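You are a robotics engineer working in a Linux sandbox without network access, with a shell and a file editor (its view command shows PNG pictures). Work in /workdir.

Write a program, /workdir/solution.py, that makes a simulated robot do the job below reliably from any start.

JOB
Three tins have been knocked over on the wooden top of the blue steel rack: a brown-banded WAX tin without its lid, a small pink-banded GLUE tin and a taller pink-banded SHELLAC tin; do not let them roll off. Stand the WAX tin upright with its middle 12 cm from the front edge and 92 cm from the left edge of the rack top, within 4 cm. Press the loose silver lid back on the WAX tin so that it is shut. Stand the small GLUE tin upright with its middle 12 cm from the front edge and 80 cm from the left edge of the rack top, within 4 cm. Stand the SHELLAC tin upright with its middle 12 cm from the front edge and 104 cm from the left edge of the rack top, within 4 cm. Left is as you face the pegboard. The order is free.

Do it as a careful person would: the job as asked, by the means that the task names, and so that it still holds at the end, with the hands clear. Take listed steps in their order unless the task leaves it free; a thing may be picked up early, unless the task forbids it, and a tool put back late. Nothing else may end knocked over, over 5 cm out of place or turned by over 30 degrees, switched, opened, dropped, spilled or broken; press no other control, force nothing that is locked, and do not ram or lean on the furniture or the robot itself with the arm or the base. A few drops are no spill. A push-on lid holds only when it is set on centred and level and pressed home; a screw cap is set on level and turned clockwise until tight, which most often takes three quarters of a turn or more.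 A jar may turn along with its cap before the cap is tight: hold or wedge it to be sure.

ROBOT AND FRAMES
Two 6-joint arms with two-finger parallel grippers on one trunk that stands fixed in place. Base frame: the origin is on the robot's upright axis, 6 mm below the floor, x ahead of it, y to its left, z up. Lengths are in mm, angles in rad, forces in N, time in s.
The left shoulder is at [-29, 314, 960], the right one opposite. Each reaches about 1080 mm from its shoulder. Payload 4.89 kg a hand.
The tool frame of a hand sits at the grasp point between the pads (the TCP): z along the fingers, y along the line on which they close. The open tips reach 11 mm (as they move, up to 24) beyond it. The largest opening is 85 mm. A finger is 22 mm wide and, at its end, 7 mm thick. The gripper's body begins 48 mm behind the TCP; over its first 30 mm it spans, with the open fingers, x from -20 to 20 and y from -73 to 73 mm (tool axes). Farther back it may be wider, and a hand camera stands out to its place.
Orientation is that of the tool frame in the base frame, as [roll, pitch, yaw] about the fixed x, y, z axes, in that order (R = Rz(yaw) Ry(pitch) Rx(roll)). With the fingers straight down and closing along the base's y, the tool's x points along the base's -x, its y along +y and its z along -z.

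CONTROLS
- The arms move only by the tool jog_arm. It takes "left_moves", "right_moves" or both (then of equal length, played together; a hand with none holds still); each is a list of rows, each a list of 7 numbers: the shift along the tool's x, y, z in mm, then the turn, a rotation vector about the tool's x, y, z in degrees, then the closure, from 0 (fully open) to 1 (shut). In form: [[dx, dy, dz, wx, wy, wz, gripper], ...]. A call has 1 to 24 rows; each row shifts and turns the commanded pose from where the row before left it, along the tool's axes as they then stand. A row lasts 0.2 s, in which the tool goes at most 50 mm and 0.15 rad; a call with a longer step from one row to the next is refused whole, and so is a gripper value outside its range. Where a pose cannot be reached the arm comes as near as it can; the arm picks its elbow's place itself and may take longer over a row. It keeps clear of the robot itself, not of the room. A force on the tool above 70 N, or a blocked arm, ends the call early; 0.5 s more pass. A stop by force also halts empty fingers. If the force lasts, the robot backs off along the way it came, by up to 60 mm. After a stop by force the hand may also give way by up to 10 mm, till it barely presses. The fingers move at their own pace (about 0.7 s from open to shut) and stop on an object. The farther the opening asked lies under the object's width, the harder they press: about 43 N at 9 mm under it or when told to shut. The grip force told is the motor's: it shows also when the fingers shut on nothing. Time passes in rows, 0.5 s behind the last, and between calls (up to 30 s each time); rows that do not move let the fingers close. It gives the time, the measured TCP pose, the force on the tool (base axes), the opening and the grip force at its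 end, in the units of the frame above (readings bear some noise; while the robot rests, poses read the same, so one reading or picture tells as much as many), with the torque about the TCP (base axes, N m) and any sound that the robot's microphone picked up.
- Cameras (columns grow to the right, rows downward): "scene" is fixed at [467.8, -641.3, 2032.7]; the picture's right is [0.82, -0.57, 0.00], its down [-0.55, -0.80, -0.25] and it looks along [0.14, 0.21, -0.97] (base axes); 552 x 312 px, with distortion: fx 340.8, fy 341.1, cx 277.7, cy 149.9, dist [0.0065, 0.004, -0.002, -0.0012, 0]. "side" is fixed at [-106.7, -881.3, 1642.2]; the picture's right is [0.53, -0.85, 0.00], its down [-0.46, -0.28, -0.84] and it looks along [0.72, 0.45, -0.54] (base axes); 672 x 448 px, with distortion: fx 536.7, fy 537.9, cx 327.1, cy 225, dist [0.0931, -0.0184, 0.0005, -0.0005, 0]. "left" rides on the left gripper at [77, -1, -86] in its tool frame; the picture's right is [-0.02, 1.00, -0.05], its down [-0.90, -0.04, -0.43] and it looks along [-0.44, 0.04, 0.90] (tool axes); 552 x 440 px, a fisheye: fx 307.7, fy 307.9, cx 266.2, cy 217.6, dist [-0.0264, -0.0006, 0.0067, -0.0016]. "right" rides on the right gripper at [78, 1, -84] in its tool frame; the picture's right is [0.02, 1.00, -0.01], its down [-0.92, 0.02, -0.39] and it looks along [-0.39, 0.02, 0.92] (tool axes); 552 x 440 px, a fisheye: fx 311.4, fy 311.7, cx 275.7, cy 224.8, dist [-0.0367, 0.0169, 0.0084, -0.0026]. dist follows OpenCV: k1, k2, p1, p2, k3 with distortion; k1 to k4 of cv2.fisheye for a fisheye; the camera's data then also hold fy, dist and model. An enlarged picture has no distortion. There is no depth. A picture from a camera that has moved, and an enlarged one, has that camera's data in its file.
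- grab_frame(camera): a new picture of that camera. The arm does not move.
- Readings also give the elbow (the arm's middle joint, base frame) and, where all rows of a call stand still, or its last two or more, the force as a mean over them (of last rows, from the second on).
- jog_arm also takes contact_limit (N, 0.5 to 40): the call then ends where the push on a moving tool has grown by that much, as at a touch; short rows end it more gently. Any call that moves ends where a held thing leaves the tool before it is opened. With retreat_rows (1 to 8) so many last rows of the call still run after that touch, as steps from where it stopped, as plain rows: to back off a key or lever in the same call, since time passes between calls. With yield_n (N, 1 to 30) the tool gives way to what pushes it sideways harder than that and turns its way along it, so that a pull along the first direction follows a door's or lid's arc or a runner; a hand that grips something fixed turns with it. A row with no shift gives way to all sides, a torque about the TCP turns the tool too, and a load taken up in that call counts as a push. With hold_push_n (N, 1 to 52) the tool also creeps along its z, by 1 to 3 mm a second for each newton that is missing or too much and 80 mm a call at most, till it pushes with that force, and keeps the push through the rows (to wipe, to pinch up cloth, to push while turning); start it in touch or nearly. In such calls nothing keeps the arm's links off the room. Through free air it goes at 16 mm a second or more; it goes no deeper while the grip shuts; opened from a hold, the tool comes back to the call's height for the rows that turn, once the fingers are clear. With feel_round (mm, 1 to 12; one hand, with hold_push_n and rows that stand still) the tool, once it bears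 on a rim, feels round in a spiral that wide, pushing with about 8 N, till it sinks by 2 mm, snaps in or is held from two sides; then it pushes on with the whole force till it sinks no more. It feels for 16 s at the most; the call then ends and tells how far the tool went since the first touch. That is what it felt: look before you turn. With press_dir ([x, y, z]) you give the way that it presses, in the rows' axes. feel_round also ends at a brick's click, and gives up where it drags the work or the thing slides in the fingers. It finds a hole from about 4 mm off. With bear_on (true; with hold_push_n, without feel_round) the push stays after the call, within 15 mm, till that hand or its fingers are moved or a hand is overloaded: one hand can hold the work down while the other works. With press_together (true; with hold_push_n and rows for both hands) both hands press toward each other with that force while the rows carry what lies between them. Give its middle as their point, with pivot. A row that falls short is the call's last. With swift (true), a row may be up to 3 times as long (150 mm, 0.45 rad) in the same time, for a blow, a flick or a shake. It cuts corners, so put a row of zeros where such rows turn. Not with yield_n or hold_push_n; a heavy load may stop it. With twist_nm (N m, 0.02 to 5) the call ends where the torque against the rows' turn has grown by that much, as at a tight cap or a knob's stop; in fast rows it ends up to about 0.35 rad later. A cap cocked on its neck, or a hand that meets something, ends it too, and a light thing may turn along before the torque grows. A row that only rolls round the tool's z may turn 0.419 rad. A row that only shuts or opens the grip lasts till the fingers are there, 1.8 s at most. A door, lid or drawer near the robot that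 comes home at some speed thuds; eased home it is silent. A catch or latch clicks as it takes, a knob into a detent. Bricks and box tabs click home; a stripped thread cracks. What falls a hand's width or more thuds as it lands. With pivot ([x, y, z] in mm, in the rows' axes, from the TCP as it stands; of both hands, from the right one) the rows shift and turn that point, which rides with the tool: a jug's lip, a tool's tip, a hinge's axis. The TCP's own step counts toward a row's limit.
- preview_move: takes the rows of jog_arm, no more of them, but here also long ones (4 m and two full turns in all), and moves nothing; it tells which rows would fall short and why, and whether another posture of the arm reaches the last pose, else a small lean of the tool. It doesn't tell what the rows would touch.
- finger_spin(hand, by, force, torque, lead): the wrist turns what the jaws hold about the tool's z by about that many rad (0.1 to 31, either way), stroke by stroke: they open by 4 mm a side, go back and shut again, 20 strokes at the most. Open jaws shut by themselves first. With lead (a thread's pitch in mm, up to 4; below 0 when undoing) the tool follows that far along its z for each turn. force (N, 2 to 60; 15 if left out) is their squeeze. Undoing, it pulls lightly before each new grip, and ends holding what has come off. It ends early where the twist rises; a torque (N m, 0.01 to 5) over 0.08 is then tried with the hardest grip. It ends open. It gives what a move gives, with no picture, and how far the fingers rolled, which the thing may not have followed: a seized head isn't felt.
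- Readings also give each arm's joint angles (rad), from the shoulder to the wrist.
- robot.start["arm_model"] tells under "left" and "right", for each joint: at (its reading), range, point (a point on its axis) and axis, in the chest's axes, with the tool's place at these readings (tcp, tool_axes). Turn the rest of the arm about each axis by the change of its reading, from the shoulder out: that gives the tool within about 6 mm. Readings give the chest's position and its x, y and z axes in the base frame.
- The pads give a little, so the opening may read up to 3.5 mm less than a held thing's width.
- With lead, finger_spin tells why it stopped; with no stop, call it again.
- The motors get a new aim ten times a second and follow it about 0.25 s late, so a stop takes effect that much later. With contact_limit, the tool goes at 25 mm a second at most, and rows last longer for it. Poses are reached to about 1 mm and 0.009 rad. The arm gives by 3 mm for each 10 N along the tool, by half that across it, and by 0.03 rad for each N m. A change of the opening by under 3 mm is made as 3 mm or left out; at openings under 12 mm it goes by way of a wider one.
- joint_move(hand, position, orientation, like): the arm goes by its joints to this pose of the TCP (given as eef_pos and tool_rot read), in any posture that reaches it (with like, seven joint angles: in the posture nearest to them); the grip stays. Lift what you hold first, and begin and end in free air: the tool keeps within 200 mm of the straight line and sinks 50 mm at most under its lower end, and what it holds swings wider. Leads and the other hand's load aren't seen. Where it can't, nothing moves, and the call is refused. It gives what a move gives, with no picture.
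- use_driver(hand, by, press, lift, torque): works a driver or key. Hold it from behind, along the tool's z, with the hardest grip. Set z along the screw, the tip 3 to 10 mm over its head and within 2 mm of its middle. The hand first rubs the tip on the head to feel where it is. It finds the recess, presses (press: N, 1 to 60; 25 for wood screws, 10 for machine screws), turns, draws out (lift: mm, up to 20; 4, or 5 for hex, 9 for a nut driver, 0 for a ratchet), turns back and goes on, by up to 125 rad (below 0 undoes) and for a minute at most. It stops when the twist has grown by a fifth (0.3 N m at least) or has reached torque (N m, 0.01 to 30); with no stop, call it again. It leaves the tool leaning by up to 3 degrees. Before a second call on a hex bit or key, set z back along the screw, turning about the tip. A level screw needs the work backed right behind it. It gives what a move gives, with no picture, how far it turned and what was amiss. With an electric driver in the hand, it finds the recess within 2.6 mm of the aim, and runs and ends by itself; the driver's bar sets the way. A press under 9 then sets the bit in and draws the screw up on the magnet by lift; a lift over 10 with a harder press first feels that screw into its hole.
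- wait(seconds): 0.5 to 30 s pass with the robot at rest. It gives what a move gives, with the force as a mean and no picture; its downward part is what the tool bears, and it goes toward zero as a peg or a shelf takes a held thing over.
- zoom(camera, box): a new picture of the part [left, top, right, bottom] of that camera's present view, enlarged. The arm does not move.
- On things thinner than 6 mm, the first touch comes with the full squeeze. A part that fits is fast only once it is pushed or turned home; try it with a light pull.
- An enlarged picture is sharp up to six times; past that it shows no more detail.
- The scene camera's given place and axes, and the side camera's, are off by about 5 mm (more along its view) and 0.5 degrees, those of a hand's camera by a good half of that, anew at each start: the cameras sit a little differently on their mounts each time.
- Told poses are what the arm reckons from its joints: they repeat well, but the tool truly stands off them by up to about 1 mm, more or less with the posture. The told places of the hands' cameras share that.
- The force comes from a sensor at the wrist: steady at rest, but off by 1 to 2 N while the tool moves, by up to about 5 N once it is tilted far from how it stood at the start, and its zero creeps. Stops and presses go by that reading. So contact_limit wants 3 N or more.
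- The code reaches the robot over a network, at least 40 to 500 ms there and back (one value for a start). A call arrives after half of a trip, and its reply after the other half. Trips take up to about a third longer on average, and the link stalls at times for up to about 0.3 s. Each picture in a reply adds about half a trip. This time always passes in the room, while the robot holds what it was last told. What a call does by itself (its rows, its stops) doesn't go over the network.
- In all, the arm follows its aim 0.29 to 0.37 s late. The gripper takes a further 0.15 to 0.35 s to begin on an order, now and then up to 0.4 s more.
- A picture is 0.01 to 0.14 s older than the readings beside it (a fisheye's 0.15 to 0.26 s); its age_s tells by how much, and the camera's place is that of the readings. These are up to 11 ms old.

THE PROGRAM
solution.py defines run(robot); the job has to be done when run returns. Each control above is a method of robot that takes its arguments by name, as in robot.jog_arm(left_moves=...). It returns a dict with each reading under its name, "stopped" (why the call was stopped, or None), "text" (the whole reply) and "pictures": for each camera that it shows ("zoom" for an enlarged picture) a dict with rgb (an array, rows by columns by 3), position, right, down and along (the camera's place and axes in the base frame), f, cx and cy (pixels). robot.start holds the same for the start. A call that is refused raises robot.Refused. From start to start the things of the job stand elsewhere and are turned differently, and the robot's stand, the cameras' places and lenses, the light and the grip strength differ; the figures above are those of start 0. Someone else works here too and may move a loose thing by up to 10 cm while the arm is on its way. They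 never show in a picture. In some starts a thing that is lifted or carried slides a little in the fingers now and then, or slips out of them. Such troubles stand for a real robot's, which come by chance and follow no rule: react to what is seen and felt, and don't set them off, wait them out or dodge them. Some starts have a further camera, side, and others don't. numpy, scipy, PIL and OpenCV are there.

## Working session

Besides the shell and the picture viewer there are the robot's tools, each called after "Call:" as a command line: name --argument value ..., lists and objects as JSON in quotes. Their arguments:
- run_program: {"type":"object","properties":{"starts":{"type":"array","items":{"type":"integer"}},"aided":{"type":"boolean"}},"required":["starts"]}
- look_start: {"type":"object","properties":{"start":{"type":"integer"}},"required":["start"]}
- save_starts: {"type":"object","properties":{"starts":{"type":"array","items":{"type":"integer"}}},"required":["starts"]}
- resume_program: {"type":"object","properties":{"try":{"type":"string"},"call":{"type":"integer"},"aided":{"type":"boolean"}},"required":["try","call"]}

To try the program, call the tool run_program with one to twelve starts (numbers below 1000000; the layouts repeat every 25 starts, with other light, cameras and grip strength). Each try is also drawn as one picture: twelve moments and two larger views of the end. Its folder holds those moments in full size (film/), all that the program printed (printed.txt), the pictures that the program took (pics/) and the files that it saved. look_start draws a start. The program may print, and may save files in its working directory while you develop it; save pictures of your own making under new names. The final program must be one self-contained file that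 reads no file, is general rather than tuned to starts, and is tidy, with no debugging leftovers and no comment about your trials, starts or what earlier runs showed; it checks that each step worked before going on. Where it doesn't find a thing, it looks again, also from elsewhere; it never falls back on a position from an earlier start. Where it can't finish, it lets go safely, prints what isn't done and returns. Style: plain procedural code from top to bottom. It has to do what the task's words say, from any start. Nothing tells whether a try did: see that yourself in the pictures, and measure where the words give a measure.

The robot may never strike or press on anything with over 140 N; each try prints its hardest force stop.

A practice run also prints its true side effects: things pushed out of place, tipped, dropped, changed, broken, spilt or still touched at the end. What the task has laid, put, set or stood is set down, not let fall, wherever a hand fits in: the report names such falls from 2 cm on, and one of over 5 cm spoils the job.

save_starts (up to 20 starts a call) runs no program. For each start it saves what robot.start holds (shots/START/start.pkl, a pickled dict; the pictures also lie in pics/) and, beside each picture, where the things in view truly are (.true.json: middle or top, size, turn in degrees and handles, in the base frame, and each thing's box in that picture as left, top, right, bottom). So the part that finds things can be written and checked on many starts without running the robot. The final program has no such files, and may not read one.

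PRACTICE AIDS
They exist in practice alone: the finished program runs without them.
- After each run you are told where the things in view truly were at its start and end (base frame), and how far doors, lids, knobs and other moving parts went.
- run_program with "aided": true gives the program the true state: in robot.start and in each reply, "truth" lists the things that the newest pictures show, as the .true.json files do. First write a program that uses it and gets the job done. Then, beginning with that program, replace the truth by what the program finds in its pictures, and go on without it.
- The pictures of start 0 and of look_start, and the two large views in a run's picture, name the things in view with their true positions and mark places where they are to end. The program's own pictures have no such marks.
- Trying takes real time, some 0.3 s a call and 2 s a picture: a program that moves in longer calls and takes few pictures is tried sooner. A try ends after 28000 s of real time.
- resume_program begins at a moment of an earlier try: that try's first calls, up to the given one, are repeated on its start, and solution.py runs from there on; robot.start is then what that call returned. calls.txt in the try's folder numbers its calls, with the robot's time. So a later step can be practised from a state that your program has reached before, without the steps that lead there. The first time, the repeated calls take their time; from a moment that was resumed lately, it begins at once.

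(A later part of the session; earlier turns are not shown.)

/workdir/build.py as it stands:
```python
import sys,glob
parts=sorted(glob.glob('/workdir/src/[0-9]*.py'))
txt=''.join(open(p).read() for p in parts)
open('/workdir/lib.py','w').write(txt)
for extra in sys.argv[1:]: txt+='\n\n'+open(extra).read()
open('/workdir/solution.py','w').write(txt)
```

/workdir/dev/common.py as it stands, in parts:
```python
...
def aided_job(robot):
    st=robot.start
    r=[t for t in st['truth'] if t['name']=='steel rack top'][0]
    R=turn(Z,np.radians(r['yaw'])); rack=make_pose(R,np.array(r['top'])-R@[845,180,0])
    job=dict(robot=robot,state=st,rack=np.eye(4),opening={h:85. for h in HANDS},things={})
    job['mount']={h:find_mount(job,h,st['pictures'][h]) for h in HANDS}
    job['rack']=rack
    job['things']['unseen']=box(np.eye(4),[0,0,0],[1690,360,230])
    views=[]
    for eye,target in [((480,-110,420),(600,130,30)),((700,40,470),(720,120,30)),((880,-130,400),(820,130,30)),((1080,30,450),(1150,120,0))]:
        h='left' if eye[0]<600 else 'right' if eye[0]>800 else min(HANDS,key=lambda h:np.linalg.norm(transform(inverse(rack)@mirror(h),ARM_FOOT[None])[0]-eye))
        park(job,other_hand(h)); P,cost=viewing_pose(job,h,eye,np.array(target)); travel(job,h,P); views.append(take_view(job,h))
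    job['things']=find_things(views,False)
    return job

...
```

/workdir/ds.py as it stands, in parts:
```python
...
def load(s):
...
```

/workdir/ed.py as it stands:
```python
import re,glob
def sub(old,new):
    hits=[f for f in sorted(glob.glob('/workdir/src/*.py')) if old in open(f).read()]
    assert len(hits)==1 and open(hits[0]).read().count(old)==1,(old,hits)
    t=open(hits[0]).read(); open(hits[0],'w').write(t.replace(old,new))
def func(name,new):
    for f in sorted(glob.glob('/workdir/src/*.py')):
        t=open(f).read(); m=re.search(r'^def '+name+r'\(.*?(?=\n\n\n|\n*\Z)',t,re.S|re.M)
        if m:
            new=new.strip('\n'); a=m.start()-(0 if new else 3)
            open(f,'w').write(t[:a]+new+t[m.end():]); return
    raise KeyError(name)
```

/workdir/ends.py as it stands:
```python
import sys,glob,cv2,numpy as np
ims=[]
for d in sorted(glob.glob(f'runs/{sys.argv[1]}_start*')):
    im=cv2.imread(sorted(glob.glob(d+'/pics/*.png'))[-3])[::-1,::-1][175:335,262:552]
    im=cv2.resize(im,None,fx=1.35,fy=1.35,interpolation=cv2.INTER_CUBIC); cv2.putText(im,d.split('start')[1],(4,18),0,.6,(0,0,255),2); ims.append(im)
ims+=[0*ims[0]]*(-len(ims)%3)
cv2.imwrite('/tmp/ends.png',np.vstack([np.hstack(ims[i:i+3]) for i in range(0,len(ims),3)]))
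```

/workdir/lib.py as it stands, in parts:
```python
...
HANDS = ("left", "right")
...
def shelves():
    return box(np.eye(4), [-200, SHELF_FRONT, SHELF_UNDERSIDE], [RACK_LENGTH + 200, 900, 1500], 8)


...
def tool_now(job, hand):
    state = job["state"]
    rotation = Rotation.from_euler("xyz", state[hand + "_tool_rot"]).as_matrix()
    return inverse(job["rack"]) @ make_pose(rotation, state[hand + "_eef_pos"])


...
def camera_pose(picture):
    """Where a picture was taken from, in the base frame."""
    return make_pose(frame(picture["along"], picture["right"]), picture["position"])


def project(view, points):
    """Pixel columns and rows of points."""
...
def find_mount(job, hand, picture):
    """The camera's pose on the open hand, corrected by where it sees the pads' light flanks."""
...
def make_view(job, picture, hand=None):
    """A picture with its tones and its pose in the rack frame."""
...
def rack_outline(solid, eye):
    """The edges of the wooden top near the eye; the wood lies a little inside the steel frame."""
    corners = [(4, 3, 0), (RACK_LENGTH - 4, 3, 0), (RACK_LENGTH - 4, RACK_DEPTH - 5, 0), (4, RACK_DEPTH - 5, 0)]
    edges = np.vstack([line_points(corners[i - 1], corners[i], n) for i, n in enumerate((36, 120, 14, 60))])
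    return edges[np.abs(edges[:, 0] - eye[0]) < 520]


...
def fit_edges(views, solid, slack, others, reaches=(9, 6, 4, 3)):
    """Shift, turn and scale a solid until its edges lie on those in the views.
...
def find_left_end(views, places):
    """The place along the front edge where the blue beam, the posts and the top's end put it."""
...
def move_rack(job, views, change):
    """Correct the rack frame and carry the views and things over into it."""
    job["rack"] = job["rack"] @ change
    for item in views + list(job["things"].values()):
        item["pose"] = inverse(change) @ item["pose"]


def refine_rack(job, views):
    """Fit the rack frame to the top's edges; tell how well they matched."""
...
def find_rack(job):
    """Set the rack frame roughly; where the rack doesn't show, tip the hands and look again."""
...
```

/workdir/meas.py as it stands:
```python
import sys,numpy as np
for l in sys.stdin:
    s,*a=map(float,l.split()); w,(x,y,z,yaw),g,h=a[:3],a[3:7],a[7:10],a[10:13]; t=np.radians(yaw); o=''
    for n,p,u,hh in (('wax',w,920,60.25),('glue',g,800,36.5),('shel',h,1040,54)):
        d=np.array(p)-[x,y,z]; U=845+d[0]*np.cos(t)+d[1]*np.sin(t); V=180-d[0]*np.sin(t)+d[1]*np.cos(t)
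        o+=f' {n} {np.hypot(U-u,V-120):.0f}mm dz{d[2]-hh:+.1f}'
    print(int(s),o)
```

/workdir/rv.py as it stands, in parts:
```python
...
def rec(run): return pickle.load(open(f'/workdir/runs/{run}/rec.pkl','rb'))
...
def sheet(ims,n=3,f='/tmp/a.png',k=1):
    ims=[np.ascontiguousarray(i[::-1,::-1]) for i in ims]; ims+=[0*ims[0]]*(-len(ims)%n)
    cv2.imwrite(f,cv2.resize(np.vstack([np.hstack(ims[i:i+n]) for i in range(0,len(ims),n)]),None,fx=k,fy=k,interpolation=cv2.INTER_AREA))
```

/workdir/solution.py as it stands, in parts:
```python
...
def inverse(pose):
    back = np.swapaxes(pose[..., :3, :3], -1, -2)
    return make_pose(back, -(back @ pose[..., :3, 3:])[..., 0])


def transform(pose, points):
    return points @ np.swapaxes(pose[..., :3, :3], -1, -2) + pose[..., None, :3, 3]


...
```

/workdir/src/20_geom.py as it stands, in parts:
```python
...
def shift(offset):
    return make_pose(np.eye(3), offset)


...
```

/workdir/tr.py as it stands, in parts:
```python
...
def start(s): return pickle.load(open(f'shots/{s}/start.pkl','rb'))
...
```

View /tmp/ends.png

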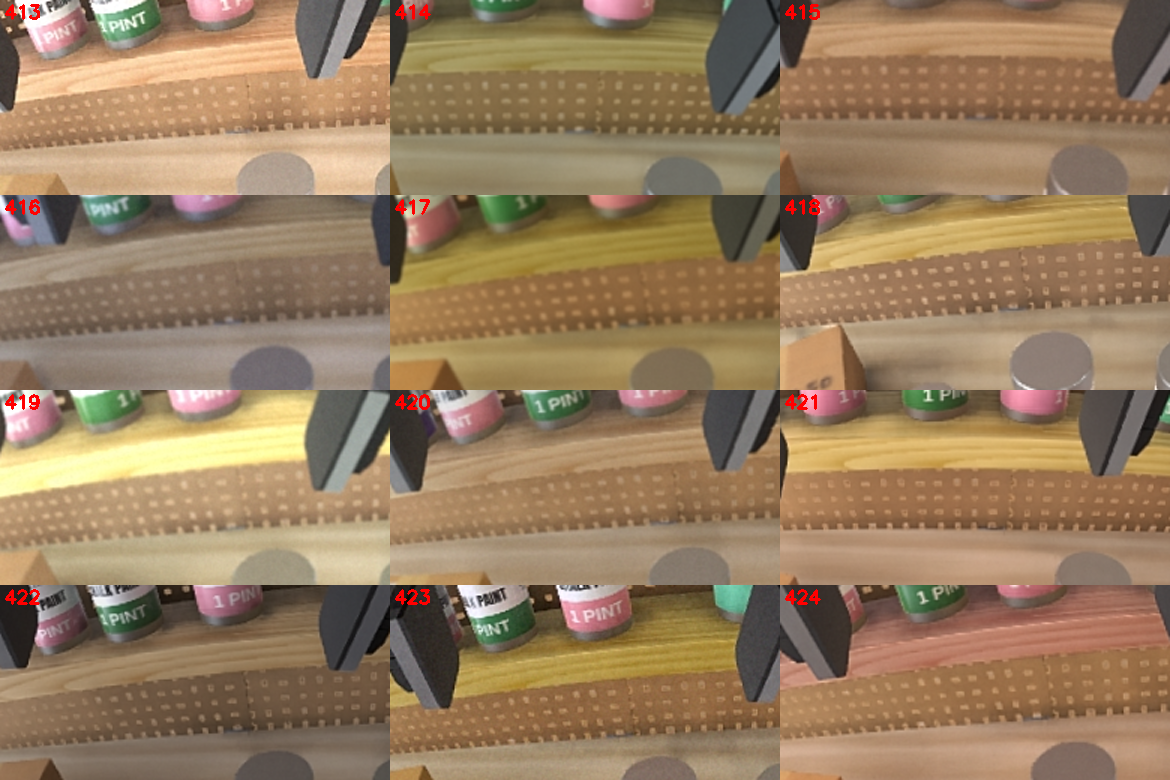

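```bash
cd /workdir && sed -i 's/\[110:240,150:410\]/[175:335,262:552]/; s/fx=1.5,fy=1.5/fx=1.35,fy=1.35/' ends.py && python ends.py 026
```

```text
(no output)
```

View /tmp/ends.png

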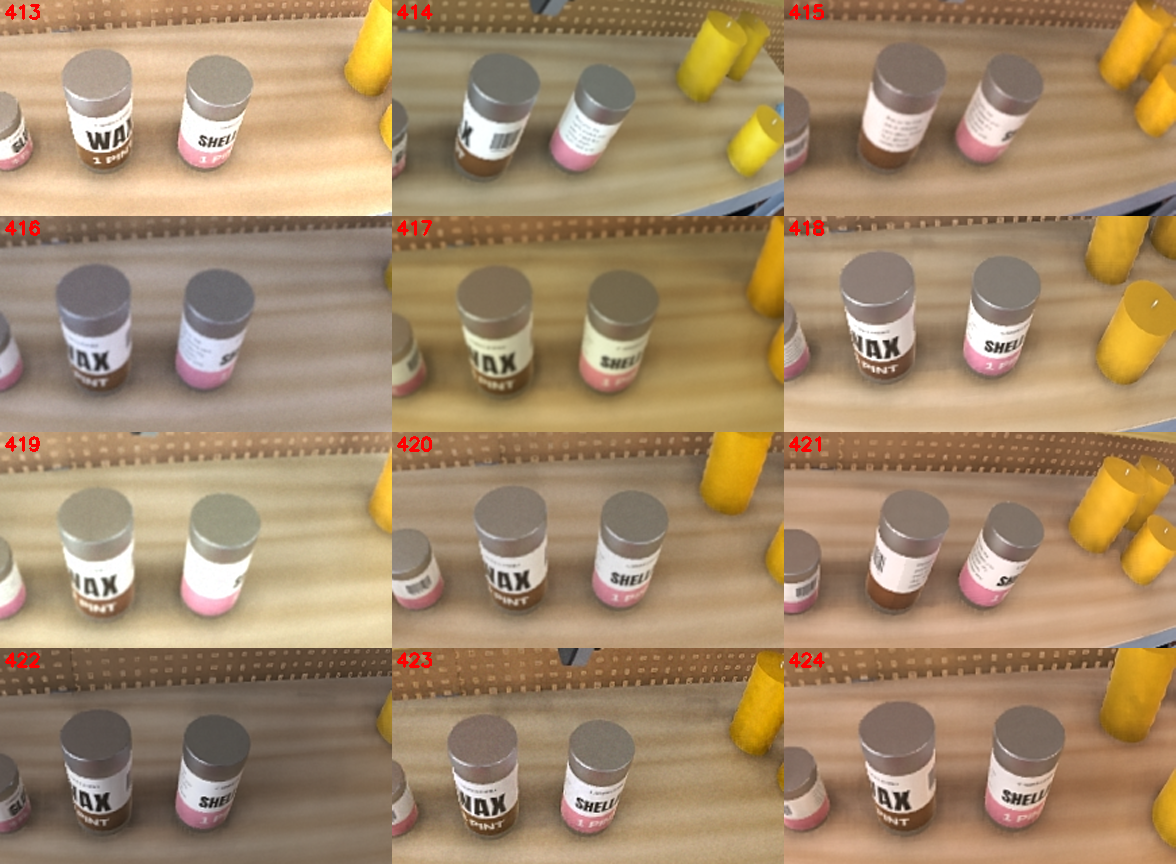

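```bash
cd /workdir && export OMP_NUM_THREADS=1 OPENBLAS_NUM_THREADS=1 && cp solution.py /tmp/solution_026.py && rm -rf /tmp/src_026 && cp -r src /tmp/src_026 && cat > q.py <<'E'
from rv import *
out=[]
for r in sorted(glob.glob('runs/0[12]*/rec.pkl')):
    try: R=pickle.load(open(r,'rb'))
    except Exception as e: continue
    if not R['surveys']: continue
    s=R['surveys'][0]; T=[t for v in s['views'] for t in v.get('truth',[]) if t['name']=='steel rack top']
    if not T: continue
    c=transform(inverse(s['job']['rack']),np.array([T[0].get('top',T[0].get('centre'))],float))[0]-[845,180,0]
    out.append(f"{r.split('/')[1].replace('_start',':')} {c[0]:.0f}")
print('; '.join(out)); print(T[0])
E
python q.py; ls runs/026_start420/pics | head -20 | tr '\n' ' '; cat runs/026_start420/pics/$(ls runs/026_start420/pics | grep json | sed -n 6p) | tr -d ' \n' | cut -c1-400
```

```text
011:0 -2; 011:14 1; 011:2 -3; 011:23 3; 012:100 1; 012:102 0; 012:105 2; 012:113 -0; 012:114 0; 012:118 2; 012:119 -2; 012:120 1; 016:102 0; 019:100 1; 019:102 -1; 019:105 3; 019:118 1; 019:119 -2; 019:120 2; 020:200 -0; 020:201 -1; 020:202 3; 020:203 -1; 020:204 3; 020:205 -1; 020:206 1; 020:207 -1; 020:208 -2; 020:209 3; 020:210 -0; 020:211 3; 021:212 -0; 021:213 -1; 021:214 0; 021:215 -1; 021:216 2; 021:217 2; 021:218 -0; 021:219 -2; 021:221 3; 021:222 -0; 021:223 1; 021:224 -1; 022:202 2; 022:212 -0; 022:213 -1; 022:216 3; 022:223 0; 022:224 -2; 024:212 1; 024:213 -1; 024:303 -6; 024:304 2; 024:305 1; 024:306 2; 024:307 -3; 024:308 0; 024:309 -2; 024:310 2; 024:311 0; 024:312 1; 025:11 2; 025:12 -5; 025:18 1; 025:2 -3
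{'name': 'steel rack top', 'top': [832.0, 233.0, 809.0], 'size': [1610.0, 280.0], 'yaw': -45.0}
000_left.json 000_left.png 000_right.json 000_right.png 000_scene.json 000_scene.png 000_side.json 000_side.png 005_left.json 005_left.png 007_left.json 007_left.png 010_left.json 010_left.png 014_right.json 014_right.png 016_right.json 016_right.png 018_right.json 018_right.png {"position":[330.3,300.0,1240.6],"right":[-0.6574,0.723,-0.2128],"down":[0.4341,0.594,0.6773],"along":[0.6161,0.3529,-0.7042],"f":284.8,"cx":283.8,"cy":224.6,"fy":285.0,"dist":[-0.0315,0.021,0.0045,-0.0013],"model":"fisheye","age_s":0.157}
```

Call:
save_starts --starts '[420]'

```text
shots/420: start.pkl, pics/000_scene.true.json, pics/000_right.true.json, pics/000_left.true.json, pics/000_side.true.json
```

```bash
cd /workdir && export OMP_NUM_THREADS=1 OPENBLAS_NUM_THREADS=1 && cat > r420.py <<'E'
from rv import *
import json,types
def load420():
    S=pickle.load(open('shots/420/start.pkl','rb'))
    job={"robot":types.SimpleNamespace(start=S),"state":S,"rack":np.eye(4),"things":{}}
    job['mount']={h:find_mount(job,h,S['pictures'][h]) for h in HANDS}
    told={h:inverse(tool_now(job,h))@camera_pose(S['pictures'][h]) for h in HANDS}
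    find_rack(job); V=[]
    for f in sorted(glob.glob('runs/026_start420/pics/*.json'))[4:10]:
        p=json.load(open(f)); p['rgb']=cv2.imread(f[:-4]+'png')[:,:,::-1].copy(); h=f.split('_')[-1][:-5]
        for k in ('along','right'): p[k]=np.array(p[k])
        v=make_view(job,p,h); v['pose']=inverse(job['rack'])@camera_pose(p)@inverse(told[h])@job['mount'][h]; V.append(v)
    return job,V,np.array([790,294,816.])
def off(job,c): return transform(inverse(job['rack']),c[None])[0]-[845,180,0]
if __name__=='__main__':
    job,V,c=load420(); print('rough',off(job,c)); print('left end',find_left_end(V,np.arange(-400.,400,4)))
    print(refine_rack(job,V),off(job,c)); ims=[]
    for v in (V[0],V[5]):
        im=v['rgb'][:,:,::-1].copy(); e=rack_outline(0,v['pose'][:3,3]); print(v['pose'][:3,3])
        for q in project(v,e[:,:3]): cv2.circle(im,tuple(np.int32(q*8)),7,(0,255,0),-1,cv2.LINE_AA,3)
        ims.append(im)
    sheet(ims,2)
E
python r420.py
```

```text
rough [-8.  -5.5  1. ]
left end -20.0
0.8656590153996659 [ 0.3  0.4 -0.6]
[ 284.2 -137.8  418.6]
[1243.6 -160.   397.5]
```

View /tmp/a.png

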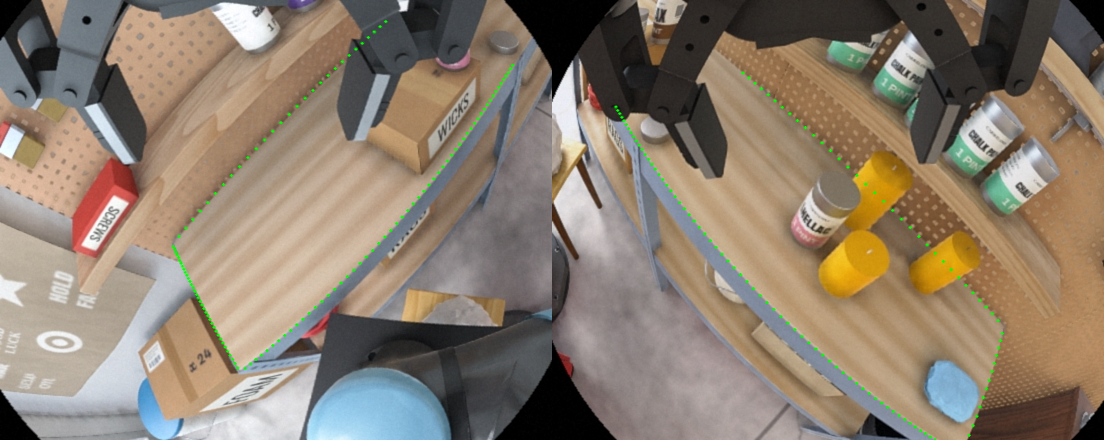

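```bash
cd /workdir && export OMP_NUM_THREADS=1 OPENBLAS_NUM_THREADS=1 && cat > q.py <<'E'
from r420 import *
def sets():
    yield ('420',*load420())
    for r in sorted(glob.glob('runs/0[12][0-9]*/rec.pkl')):
        if r[5:8] not in('019','020','021','024','025'): continue
        s=pickle.load(open(r,'rb'))['surveys'][0]; T=[t for v in s['views'] for t in v['truth'] if t['name']=='steel rack top']
        yield r.split('start')[1][:-8],s['job'],[fat(v) for v in s['views']],np.array(T[0]['top'])
if __name__=='__main__':
  for n,job,V,c in sets():
    job['things']={}; move_rack(job,V,shift(off(job,c)*X+[0,5,-1])); le=find_left_end(V,np.arange(-400.,400,4)); R=[]
    for d in (-30,-20,-10,0,10,20,30):
        t=fit_edges(V,{"pose":shift(d*X),"half":np.ones(3),"outline":rack_outline},[20,20,15,0,0,.03,0,0,0],[shelves()],(20,14,10,6,4)); R.append((t['pose'][0,3],t['match']))
    b=max(R,key=lambda r:r[1])
    if n=='420' or abs(le)>=12 or abs(b[0])>5: print(n,'left end',le,' '.join(f'{x:.0f}/{m:.2f}' for x,m in R),'best',round(b[0]))
E
cp q.py t_rack2.py; timeout 570 python q.py
```

```text
420 left end -4.0 -17/0.85 -16/0.85 3/0.88 3/0.88 3/0.88 3/0.87 3/0.87 best 3
120 left end 12.0 -24/0.90 -24/0.90 -2/0.93 -2/0.93 -2/0.93 -1/0.93 -2/0.93 best -2
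202 left end -12.0 -28/0.90 -28/0.90 -3/0.91 -3/0.91 -3/0.92 -3/0.91 -3/0.91 best -3
210 left end -12.0 -36/0.90 -0/0.94 -0/0.93 -0/0.93 -0/0.93 -0/0.93 -0/0.93 best 0
212 left end -12.0 -25/0.87 0/0.91 0/0.91 0/0.91 0/0.91 0/0.91 0/0.91 best 0
214 left end -12.0 -0/0.97 -0/0.97 -0/0.97 -0/0.97 -0/0.97 -0/0.97 -0/0.97 best 0
212 left end -12.0 -15/0.87 -1/0.91 -1/0.91 -1/0.91 -1/0.91 -1/0.91 -1/0.91 best -1
213 left end -12.0 -3/0.86 1/0.92 1/0.92 1/0.91 1/0.92 1/0.92 1/0.92 best 1
303 left end 8.0 -14/0.90 6/0.95 6/0.95 6/0.95 6/0.95 6/0.94 6/0.94 best 6
311 left end 12.0 -44/0.86 -1/0.90 -1/0.90 -1/0.90 -0/0.90 -0/0.90 -0/0.90 best -1
12 left end -4.0 -13/0.86 5/0.93 5/0.92 5/0.92 5/0.92 5/0.92 5/0.92 best 5
```

```bash
cd /workdir && export OMP_NUM_THREADS=1 OPENBLAS_NUM_THREADS=1 && python - <<'E'
from ed import *
func('refine_rack','''
def refine_rack(job, views):
    """Fit the rack frame to the top's edges, setting out from several places; tell how well they matched."""
    move_rack(job, views, shift(find_left_end(views, np.arange(-400.0, 400.0, 4.0)) * X))
    tops = [{"pose": shift(aside * X), "half": np.ones(3), "outline": rack_outline} for aside in (0, -15, 15, -30, 30)]
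    fits = [fit_edges(views, top, [20, 20, 15, 0, 0, 0.03, 0, 0, 0], [shelves()], (20, 14, 10, 6, 4)) for top in tops]
    top = max(fits, key=lambda fit: fit["match"])
    move_rack(job, views, top["pose"])
    return top["match"]
''')
E
python build.py && cat > q.py <<'E'
from t_rack2 import *
E=[]
for n,job,V,c in sets():
    job['things']={}; move_rack(job,V,shift(off(job,c)*X+[7,-6,2])); refine_rack(job,V); E.append(np.abs(off(job,c)))
print(len(E),np.max(E,0))
E
python q.py; md5sum solution.py
```

```text
47 [5.7 3.  4.2]
45bd505a89698e3e0a40b1401587c960  solution.py
```

Call:
run_program --starts '[501,502,503,504,505,506,507,508,509,510,511,512]'

```text
start 501: the program ran to its end; ended at 355 s after 166 calls; force stops 0; side effects: none; picture: runs/028_start501/film.png
truly, at the start (base frame, mm): wax tin middle [692.0, -285.0, 958.0], turned -95.0 degrees; steel rack top top [692.0, -474.0, 808.0], turned -95.0 degrees; glue tin middle [607.0, -278.0, 934.0], turned -95.0 degrees; shellac tin middle [580.0, -986.0, 862.0], turned -95.0 degrees; glue tin lid middle [607.0, -278.0, 977.0], turned -95.0 degrees; oil tin middle [821.0, -368.0, 1316.0], turned -170.0 degrees; oil tin lid middle [821.0, -368.0, 1369.0], turned -170.0 degrees; webbing roll middle [808.0, -548.0, 1296.0], turned 78.0 degrees
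truly, at the end (base frame, mm): wax tin middle [625.0, -546.0, 869.0], turned -127.0 degrees; steel rack top top [692.0, -474.0, 808.0], turned -95.0 degrees; glue tin middle [636.0, -427.0, 845.0], turned -113.0 degrees; shellac tin middle [617.0, -668.0, 862.0], turned -45.0 degrees

start 502: the program ran to its end; ended at 575 s after 253 calls; force stops 0; side effects: none; picture: runs/028_start502/film.png
truly, at the start (base frame, mm): wax tin middle [771.0, 309.0, 842.0], turned -118.0 degrees; steel rack top top [832.0, 233.0, 809.0], turned -45.0 degrees; glue tin middle [627.0, 294.0, 846.0], turned -45.0 degrees; shellac tin middle [995.0, -28.0, 863.0], turned -45.0 degrees; chalk paint tin lid middle [708.0, 508.0, 1136.0], turned 24.0 degrees; chalk paint tin lid middle [619.0, 596.0, 1136.0], turned -68.0 degrees; chalk paint tin lid middle [783.0, 438.0, 1136.0], turned -11.0 degrees; chalk paint tin middle [708.0, 508.0, 1073.0], turned 24.0 degrees; chalk paint tin middle [619.0, 596.0, 1073.0], turned -68.0 degrees; chalk paint tin middle [783.0, 438.0, 1073.0], turned -11.0 degrees; glue tin lid middle [627.0, 294.0, 889.0], turned -45.0 degrees; oil tin middle [841.0, 403.0, 1317.0], turned -19.0 degrees; oil tin lid middle [841.0, 403.0, 1369.0], turned -19.0 degrees; chalk paint tin lid middle [865.0, 371.0, 1136.0], turned 24.0 degrees; wicks box middle [576.0, 420.0, 851.0], turned -69.0 degrees; chalk paint tin middle [865.0, 371.0, 1073.0], turned 24.0 degrees
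truly, at the end (base frame, mm): wax tin middle [844.0, 136.0, 869.0], turned -20.0 degrees; steel rack top top [832.0, 233.0, 809.0], turned -45.0 degrees; glue tin middle [759.0, 220.0, 846.0], turned -116.0 degrees; shellac tin middle [929.0, 52.0, 863.0], turned 25.0 degrees; chalk paint tin lid middle [619.0, 596.0, 1136.0], turned -68.0 degrees; chalk paint tin lid middle [708.0, 508.0, 1136.0], turned 24.0 degrees; chalk paint tin middle [619.0, 596.0, 1073.0], turned -68.0 degrees
truly, parts that move: white pail bail turns from 0 (shut) to 236 (open) degrees: -0 at the start, -0 to -0 on the way, -0 at the end
Not done: the WAX tin does not stand on its place.
Not done: the WAX tin is not shut.

start 503: the program ran to its end; ended at 417 s after 175 calls; force stops 0; side effects: none; picture: runs/028_start503/film.png
truly, at the start (base frame, mm): wax tin middle [620.0, 349.0, 971.0], turned -44.0 degrees; steel rack top top [791.0, 200.0, 819.0], turned -46.0 degrees; glue tin middle [555.0, 296.0, 947.0], turned 140.0 degrees; shellac tin middle [1053.0, -175.0, 873.0], turned -46.0 degrees; glue tin lid middle [555.0, 296.0, 990.0], turned 140.0 degrees; chalk paint tin lid middle [678.0, 489.0, 1145.0], turned -30.0 degrees; chalk paint tin lid middle [584.0, 573.0, 1145.0], turned -52.0 degrees; chalk paint tin lid middle [749.0, 418.0, 1145.0], turned 27.0 degrees; chalk paint tin middle [678.0, 489.0, 1082.0], turned -30.0 degrees; chalk paint tin middle [584.0, 573.0, 1082.0], turned -52.0 degrees; oil tin middle [801.0, 357.0, 1326.0], turned -67.0 degrees; chalk paint tin middle [749.0, 418.0, 1082.0], turned 27.0 degrees; oil tin lid middle [801.0, 357.0, 1379.0], turned -67.0 degrees; chalk paint tin lid middle [815.0, 336.0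, 1145.0], turned -71.0 degrees; chalk paint tin middle [815.0, 336.0, 1082.0], turned -71.0 degrees; wicks box middle [529.0, 374.0, 865.0], turned -44.0 degrees
truly, at the end (base frame, mm): wax tin middle [801.0, 101.0, 879.0], turned -79.0 degrees; steel rack top top [791.0, 200.0, 819.0], turned -46.0 degrees; glue tin middle [720.0, 189.0, 855.0], turned 128.0 degrees; shellac tin middle [886.0, 16.0, 873.0], turned -47.0 degrees; chalk paint tin lid middle [584.0, 573.0, 1145.0], turned -52.0 degrees; chalk paint tin lid middle [678.0, 489.0, 1145.0], turned -30.0 degrees; chalk paint tin middle [584.0, 573.0, 1082.0], turned -52.0 degrees; chalk paint tin middle [678.0, 489.0, 1082.0], turned -30.0 degrees; chalk paint tin lid middle [749.0, 418.0, 1145.0], turned 27.0 degrees

start 504: the program ran to its end; ended at 376 s after 189 calls; force stops 0; side effects: none; picture: runs/028_start504/film.png
truly, at the start (base frame, mm): wax tin middle [687.0, 344.0, 866.0], turned -43.0 degrees; steel rack top top [837.0, 228.0, 805.0], turned -43.0 degrees; glue tin middle [629.0, 282.0, 842.0], turned -43.0 degrees; shellac tin middle [996.0, -14.0, 859.0], turned -43.0 degrees; chalk paint tin lid middle [704.0, 514.0, 1132.0], turned -16.0 degrees; chalk paint tin lid middle [770.0, 437.0, 1132.0], turned 33.0 degrees; chalk paint tin lid middle [611.0, 595.0, 1132.0], turned 14.0 degrees; chalk paint tin middle [704.0, 514.0, 1069.0], turned -16.0 degrees; chalk paint tin middle [770.0, 437.0, 1069.0], turned 33.0 degrees; chalk paint tin middle [611.0, 595.0, 1069.0], turned 14.0 degrees; oil tin middle [824.0, 392.0, 1313.0], turned -118.0 degrees; oil tin lid middle [824.0, 392.0, 1365.0], turned -118.0 degrees; chalk paint tin lid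 middle [856.0, 372.0, 1132.0], turned -49.0 degrees; glue tin lid middle [629.0, 282.0, 885.0], turned -43.0 degrees; chalk paint tin middle [856.0, 372.0, 1069.0], turned -49.0 degrees; wicks box middle [577.0, 433.0, 848.0], turned -33.0 degrees
truly, at the end (base frame, mm): wax tin middle [849.0, 133.0, 866.0], turned -51.0 degrees; steel rack top top [837.0, 228.0, 805.0], turned -43.0 degrees; glue tin middle [762.0, 212.0, 842.0], turned -87.0 degrees; shellac tin middle [939.0, 51.0, 859.0], turned -34.0 degrees; chalk paint tin lid middle [611.0, 595.0, 1132.0], turned 14.0 degrees; chalk paint tin lid middle [704.0, 514.0, 1132.0], turned -16.0 degrees; chalk paint tin middle [611.0, 595.0, 1069.0], turned 14.0 degrees

start 505: the program ran to its end; ended at 339 s after 165 calls; force stops 0; side effects: none; picture: runs/028_start505/film.png
truly, at the start (base frame, mm): wax tin middle [708.0, 357.0, 958.0], turned -49.0 degrees; steel rack top top [845.0, 234.0, 806.0], turned -43.0 degrees; glue tin middle [640.0, 294.0, 935.0], turned -66.0 degrees; shellac tin middle [1024.0, -28.0, 860.0], turned -43.0 degrees; chalk paint tin lid middle [632.0, 589.0, 1132.0], turned 47.0 degrees; chalk paint tin lid middle [700.0, 518.0, 1132.0], turned -56.0 degrees; chalk paint tin middle [632.0, 589.0, 1069.0], turned 47.0 degrees; glue tin lid middle [640.0, 294.0, 977.0], turned -66.0 degrees; chalk paint tin middle [700.0, 518.0, 1069.0], turned -56.0 degrees; chalk paint tin lid middle [781.0, 440.0, 1132.0], turned -8.0 degrees; narrow paint brush middle [496.0, 777.0, 1296.0], turned -43.0 degrees; oil tin middle [844.0, 390.0, 1313.0], turned -64.0 degrees; chalk paint tin middle [781.0, 440.0, 1069.0], turned -8.0 degrees; oil tin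 lid middle [844.0, 390.0, 1366.0], turned -64.0 degrees
truly, at the end (base frame, mm): wax tin middle [857.0, 141.0, 866.0], turned -56.0 degrees; steel rack top top [845.0, 234.0, 806.0], turned -43.0 degrees; glue tin middle [769.0, 221.0, 842.0], turned -72.0 degrees; shellac tin middle [946.0, 57.0, 860.0], turned -42.0 degrees; chalk paint tin lid middle [632.0, 589.0, 1132.0], turned 47.0 degrees; chalk paint tin lid middle [700.0, 518.0, 1132.0], turned -56.0 degrees; chalk paint tin middle [632.0, 589.0, 1069.0], turned 47.0 degrees

start 506: the program ran to its end; ended at 409 s after 173 calls; force stops 0; side effects: none; picture: runs/028_start506/film.png
truly, at the start (base frame, mm): wax tin middle [704.0, -295.0, 969.0], turned -89.0 degrees; steel rack top top [700.0, -479.0, 815.0], turned -91.0 degrees; glue tin middle [623.0, -309.0, 946.0], turned 24.0 degrees; shellac tin middle [703.0, -822.0, 869.0], turned -91.0 degrees; glue tin lid middle [623.0, -309.0, 989.0], turned 24.0 degrees; oil tin middle [817.0, -375.0, 1323.0], turned -112.0 degrees; oil tin lid middle [817.0, -375.0, 1376.0], turned -112.0 degrees; chalk paint tin lid middle [819.0, -66.0, 1142.0], turned -65.0 degrees; wicks box middle [647.0, -210.0, 862.0], turned -89.0 degrees; webbing roll middle [811.0, -544.0, 1305.0], turned 109.0 degrees
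truly, at the end (base frame, mm): wax tin middle [637.0, -553.0, 876.0], turned -113.0 degrees; steel rack top top [700.0, -479.0, 815.0], turned -91.0 degrees; glue tin middle [640.0, -432.0, 852.0], turned 11.0 degrees; shellac tin middle [636.0, -672.0, 869.0], turned -56.0 degrees

start 507: the program ran to its end; ended at 427 s after 168 calls; force stops 0; side effects: none; picture: runs/028_start507/film.png
truly, at the start (base frame, mm): wax tin middle [719.0, -128.0, 963.0], turned -88.0 degrees; steel rack top top [757.0, -322.0, 817.0], turned -83.0 degrees; glue tin middle [634.0, -141.0, 940.0], turned -144.0 degrees; shellac tin middle [744.0, -833.0, 871.0], turned -83.0 degrees; glue tin lid middle [634.0, -141.0, 982.0], turned -144.0 degrees; wicks box middle [671.0, -46.0, 860.0], turned -88.0 degrees; chalk paint tin lid middle [820.0, 106.0, 1143.0], turned -82.0 degrees
truly, at the end (base frame, mm): wax tin middle [704.0, -405.0, 877.0], turned -120.0 degrees; steel rack top top [757.0, -322.0, 817.0], turned -83.0 degrees; glue tin middle [691.0, -285.0, 853.0], turned -166.0 degrees; shellac tin middle [720.0, -526.0, 871.0], turned -59.0 degrees

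start 508: the program ran to its end; ended at 358 s after 174 calls; force stops 0; side effects: none; picture: runs/028_start508/film.png
truly, at the start (base frame, mm): wax tin middle [710.0, 250.0, 953.0], turned -51.0 degrees; steel rack top top [842.0, 114.0, 808.0], turned -51.0 degrees; glue tin middle [644.0, 196.0, 930.0], turned -51.0 degrees; shellac tin middle [1035.0, -235.0, 862.0], turned -51.0 degrees; glue tin lid middle [644.0, 196.0, 972.0], turned -51.0 degrees; chalk paint tin lid middle [682.0, 514.0, 1134.0], turned -19.0 degrees; chalk paint tin lid middle [756.0, 419.0, 1134.0], turned -58.0 degrees; chalk paint tin middle [682.0, 514.0, 1071.0], turned -19.0 degrees; chalk paint tin middle [756.0, 419.0, 1071.0], turned -58.0 degrees; chalk paint tin lid middle [823.0, 330.0, 1134.0], turned 15.0 degrees
truly, at the end (base frame, mm): wax tin middle [841.0, 18.0, 868.0], turned -76.0 degrees; steel rack top top [842.0, 114.0, 808.0], turned -51.0 degrees; glue tin middle [767.0, 112.0, 844.0], turned -60.0 degrees; shellac tin middle [918.0, -74.0, 862.0], turned -25.0 degrees; chalk paint tin lid middle [682.0, 514.0, 1134.0], turned -19.0 degrees; narrow paint brush middle [573.0, 701.0, 1298.0], turned -51.0 degrees; chalk paint tin middle [682.0, 514.0, 1071.0], turned -19.0 degrees; chalk paint tin lid middle [756.0, 419.0, 1134.0], turned -58.0 degrees
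truly, parts that move: white pail bail turns from 0 (shut) to 236 (open) degrees: -0 at the start, -0 to -0 on the way, -0 at the end

start 509: the program ran to its end; ended at 389 s after 175 calls; force stops 0; side effects: none; picture: runs/028_start509/film.png
truly, at the start (base frame, mm): wax tin middle [713.0, 243.0, 966.0], turned -37.0 degrees; steel rack top top [841.0, 57.0, 820.0], turned -52.0 degrees; glue tin middle [667.0, 174.0, 942.0], turned -35.0 degrees; shellac tin middle [1070.0, -350.0, 874.0], turned -52.0 degrees
truly, at the end (base frame, mm): wax tin middle [836.0, -38.0, 880.0], turned -47.0 degrees; steel rack top top [841.0, 57.0, 820.0], turned -52.0 degrees; glue tin middle [763.0, 57.0, 857.0], turned -41.0 degrees; shellac tin middle [912.0, -132.0, 874.0], turned -27.0 degrees; chalk paint tin lid middle [686.0, 451.0, 1146.0], turned 40.0 degrees; narrow paint brush middle [582.0, 649.0, 1311.0], turned -52.0 degrees; chalk paint tin middle [686.0, 451.0, 1084.0], turned 40.0 degrees; medium paint brush middle [533.0, 711.0, 1309.0], turned -52.0 degrees; chalk paint tin lid middle [761.0, 367.0, 1146.0], turned 9.0 degrees

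start 510: the program ran to its end; ended at 375 s after 174 calls; force stops 0; side effects: none; picture: runs/028_start510/film.png
truly, at the start (base frame, mm): wax tin middle [647.0, 358.0, 964.0], turned -47.0 degrees; steel rack top top [797.0, 222.0, 817.0], turned -45.0 degrees; glue tin middle [592.0, 308.0, 941.0], turned 175.0 degrees; shellac tin middle [1054.0, -135.0, 871.0], turned -45.0 degrees; glue tin lid middle [592.0, 308.0, 983.0], turned 175.0 degrees; chalk paint tin lid middle [678.0, 515.0, 1144.0], turned -35.0 degrees; chalk paint tin lid middle [580.0, 596.0, 1144.0], turned -44.0 degrees; chalk paint tin lid middle [756.0, 438.0, 1144.0], turned 26.0 degrees; chalk paint tin middle [678.0, 515.0, 1081.0], turned -35.0 degrees; chalk paint tin middle [580.0, 596.0, 1081.0], turned -44.0 degrees; oil tin middle [803.0, 378.0, 1325.0], turned -66.0 degrees; chalk paint tin middle [756.0, 438.0, 1081.0], turned 26.0 degrees; oil tin lid middle [803.0, 378.0, 1378.0], turned -66.0 degrees; chalk paint tin lid middle [834.0, 365.0, 1144.0], turned -33.0 degrees; wicks box middle [558.0, 388.0, 861.0], turned -47.0 degrees; chalk paint tin middle [834.0, 365.0, 1081.0], turned -33.0 degrees
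truly, at the end (base frame, mm): wax tin middle [806.0, 128.0, 878.0], turned -70.0 degrees; steel rack top top [797.0, 222.0, 817.0], turned -45.0 degrees; glue tin middle [720.0, 213.0, 854.0], turned 161.0 degrees; shellac tin middle [891.0, 43.0, 871.0], turned -33.0 degrees; chalk paint tin lid middle [580.0, 596.0, 1144.0], turned -44.0 degrees; chalk paint tin lid middle [678.0, 515.0, 1144.0], turned -35.0 degrees; chalk paint tin middle [580.0, 596.0, 1081.0], turned -44.0 degrees; chalk paint tin middle [678.0, 515.0, 1081.0], turned -35.0 degrees; chalk paint tin lid middle [756.0, 438.0, 1144.0], turned 26.0 degrees
truly, parts that move: white pail bail turns from 0 (shut) to 236 (open) degrees: -0 at the start, -0 to -0 on the way, -0 at the end

start 511: the program ran to its end; ended at 419 s after 168 calls; force stops 0; side effects: none; picture: runs/028_start511/film.png
truly, at the start (base frame, mm): wax tin middle [711.0, 266.0, 961.0], turned -50.0 degrees; steel rack top top [844.0, 131.0, 813.0], turned -50.0 degrees; glue tin middle [646.0, 211.0, 938.0], turned -50.0 degrees; shellac tin middle [1028.0, -291.0, 847.0], turned -113.0 degrees; glue tin lid middle [646.0, 211.0, 980.0], turned -50.0 degrees; chalk paint tin lid middle [679.0, 507.0, 1139.0], turned 32.0 degrees; chalk paint tin lid middle [745.0, 437.0, 1139.0], turned 31.0 degrees; chalk paint tin lid middle [806.0, 349.0, 1139.0], turned -6.0 degrees; chalk paint tin middle [679.0, 507.0, 1077.0], turned 32.0 degrees; chalk paint tin middle [745.0, 437.0, 1077.0], turned 31.0 degrees
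truly, at the end (base frame, mm): wax tin middle [846.0, 35.0, 873.0], turned -72.0 degrees; steel rack top top [844.0, 131.0, 813.0], turned -50.0 degrees; glue tin middle [768.0, 128.0, 850.0], turned -47.0 degrees; shellac tin middle [923.0, -56.0, 867.0], turned 126.0 degrees; chalk paint tin lid middle [679.0, 507.0, 1139.0], turned 32.0 degrees; chalk paint tin middle [679.0, 507.0, 1077.0], turned 32.0 degrees; chalk paint tin lid middle [745.0, 437.0, 1139.0], turned 31.0 degrees; narrow paint brush middle [566.0, 714.0, 1304.0], turned -50.0 degrees
truly, parts that move: white pail bail turns from 0 (shut) to 236 (open) degrees: -0 at the start, -0 to -0 on the way, -0 at the end

start 512: the program ran to its end; ended at 453 s after 201 calls; force stops 0; side effects: none; picture: runs/028_start512/film.png
truly, at the start (base frame, mm): wax tin middle [711.0, -341.0, 955.0], turned -88.0 degrees; steel rack top top [674.0, -564.0, 809.0], turned -96.0 degrees; glue tin middle [619.0, -345.0, 931.0], turned 90.0 degrees; shellac tin middle [643.0, -834.0, 841.0], turned 180.0 degrees; glue tin lid middle [619.0, -345.0, 974.0], turned 90.0 degrees; oil tin middle [799.0, -470.0, 1316.0], turned -117.0 degrees; oil tin lid middle [799.0, -470.0, 1369.0], turned -117.0 degrees; chalk paint tin lid middle [801.0, -494.0, 1135.0], turned -119.0 degrees; chalk paint tin lid middle [812.0, -385.0, 1135.0], turned -49.0 degrees
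truly, at the end (base frame, mm): wax tin middle [605.0, -635.0, 869.0], turned -121.0 degrees; steel rack top top [674.0, -564.0, 809.0], turned -96.0 degrees; glue tin middle [619.0, -516.0, 845.0], turned 65.0 degrees; shellac tin middle [594.0, -754.0, 863.0], turned -121.0 degrees
```

```bash
cd /workdir && cp solution.py /tmp/solution_028.py && rm -rf /tmp/src_028 && cp -r src /tmp/src_028 && python meas.py <<'E'
501 625 -546 869 692 -474 808 -95 636 -427 845 617 -668 862
502 844 136 869 832 233 809 -45 759 220 846 929 52 863
503 801 101 879 791 200 819 -46 720 189 855 886 16 873
504 849 133 866 837 228 805 -43 762 212 842 939 51 859
505 857 141 866 845 234 806 -43 769 221 842 946 57 860
506 637 -553 876 700 -479 815 -91 640 -432 852 636 -672 869
507 704 -405 877 757 -322 817 -83 691 -285 853 720 -526 871
508 841 18 868 842 114 808 -51 767 112 844 918 -74 862
509 836 -38 880 841 57 820 -52 763 57 857 912 -132 874
510 806 128 878 797 222 817 -45 720 213 854 891 43 871
511 846 35 873 844 131 813 -50 768 128 850 923 -56 867
512 605 -635 869 674 -564 809 -96 619 -516 845 594 -754 863
E
python - <<'E'
import glob,cv2,numpy as np
F=sorted(glob.glob('runs/028_start502/pics/*.png')); print([f.split('/')[-1][:5] for f in F])
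ims=[]
for f in [F[i] for i in (-22,-20,-19,-15,-9,-3)]:
    im=cv2.resize(cv2.imread(f)[::-1,::-1],None,fx=.8,fy=.8,interpolation=cv2.INTER_AREA); cv2.putText(im,f.split('/')[-1],(4,18),0,.6,(0,0,255),2); ims.append(im)
cv2.imwrite('/tmp/a.png',np.vstack([np.hstack(ims[i:i+3]) for i in (0,3)]))
E
```

```text
501  wax 3mm dz+0.8 glue 3mm dz+0.5 shel 5mm dz+0.0
502  wax 2mm dz-0.2 glue 3mm dz+0.5 shel 2mm dz+0.0
503  wax 4mm dz-0.2 glue 4mm dz-0.5 shel 3mm dz+0.0
504  wax 2mm dz+0.8 glue 3mm dz+0.5 shel 0mm dz+0.0
505  wax 3mm dz-0.2 glue 2mm dz-0.5 shel 1mm dz+0.0
506  wax 2mm dz+0.8 glue 1mm dz+0.5 shel 1mm dz+0.0
507  wax 3mm dz-0.2 glue 1mm dz-0.5 shel 3mm dz+0.0
508  wax 2mm dz-0.2 glue 1mm dz-0.5 shel 1mm dz+0.0
509  wax 4mm dz-0.2 glue 3mm dz+0.5 shel 2mm dz+0.0
510  wax 2mm dz+0.8 glue 3mm dz+0.5 shel 2mm dz+0.0
511  wax 0mm dz-0.2 glue 2mm dz+0.5 shel 1mm dz+0.0
512  wax 3mm dz-0.2 glue 3mm dz-0.5 shel 2mm dz+0.0
['000_l', '000_r', '000_s', '000_s', '005_l', '007_l', '010_l', '014_r', '016_r', '018_r', '025_l', '030_l', '032_l', '035_l', '044_l', '048_l', '052_l', '056_l', '063_l', '067_l', '069_l', '072_l', '076_r', '078_r', '080_r', '083_r', '087_r', '089_r', '091_r', '100_r', '103_r', '106_r', '110_r', '117_r', '119_r', '124_r', '126_r', '128_r', '136_r', '139_r', '143_r', '146_r', '153_r', '156_r', '161_r', '163_r', '165_r', '173_r', '176_r', '179_r', '183_r', '189_r', '191_r', '197_r', '199_r', '201_r', '209_r', '212_r', '215_r', '218_r', '219_r', '222_r', '224_r', '226_r', '246_l', '249_l', '251_l', '254_r', '256_r', '258_r', '262_l', '264_l', '266_l', '269_r', '271_r', '273_r', '277_l', '279_l', '281_l', '284_r', '286_r', '288_r']
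```

View /tmp/a.png

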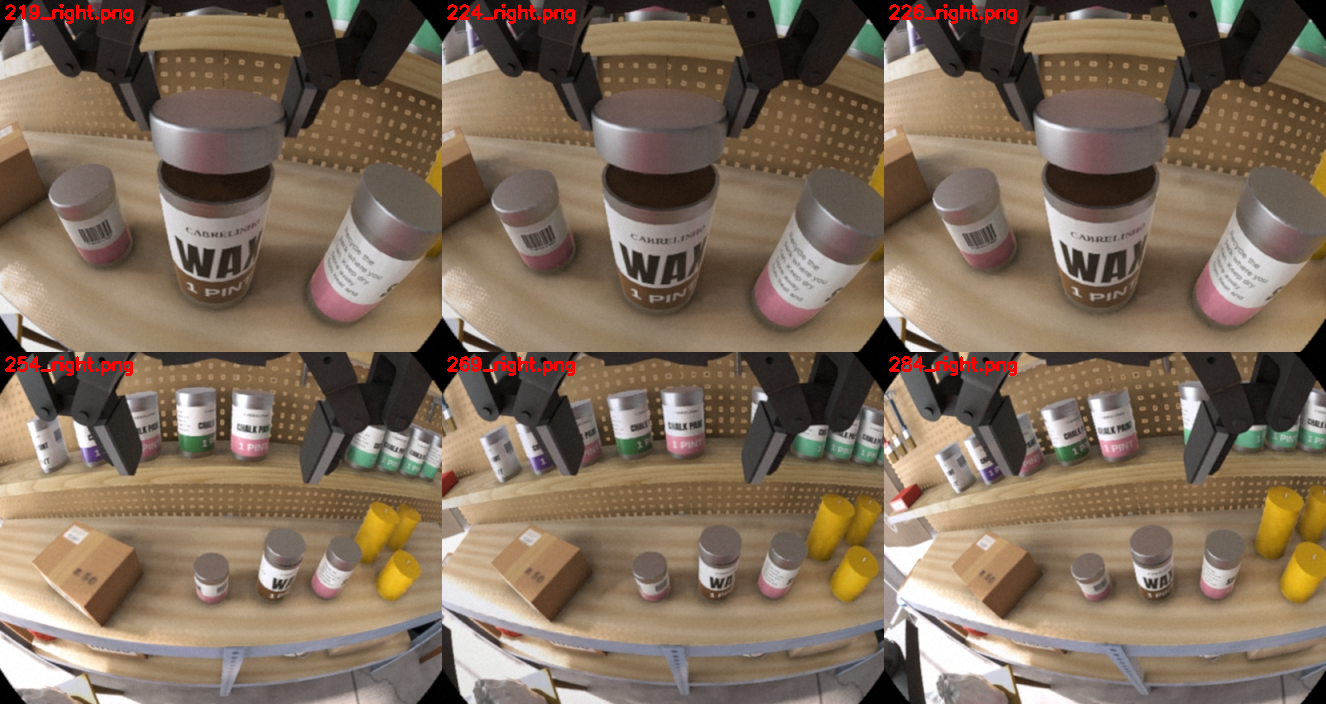

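Call:
save_starts --starts '[502]'

```text
start 502: the simulator could not run this start; take another
```

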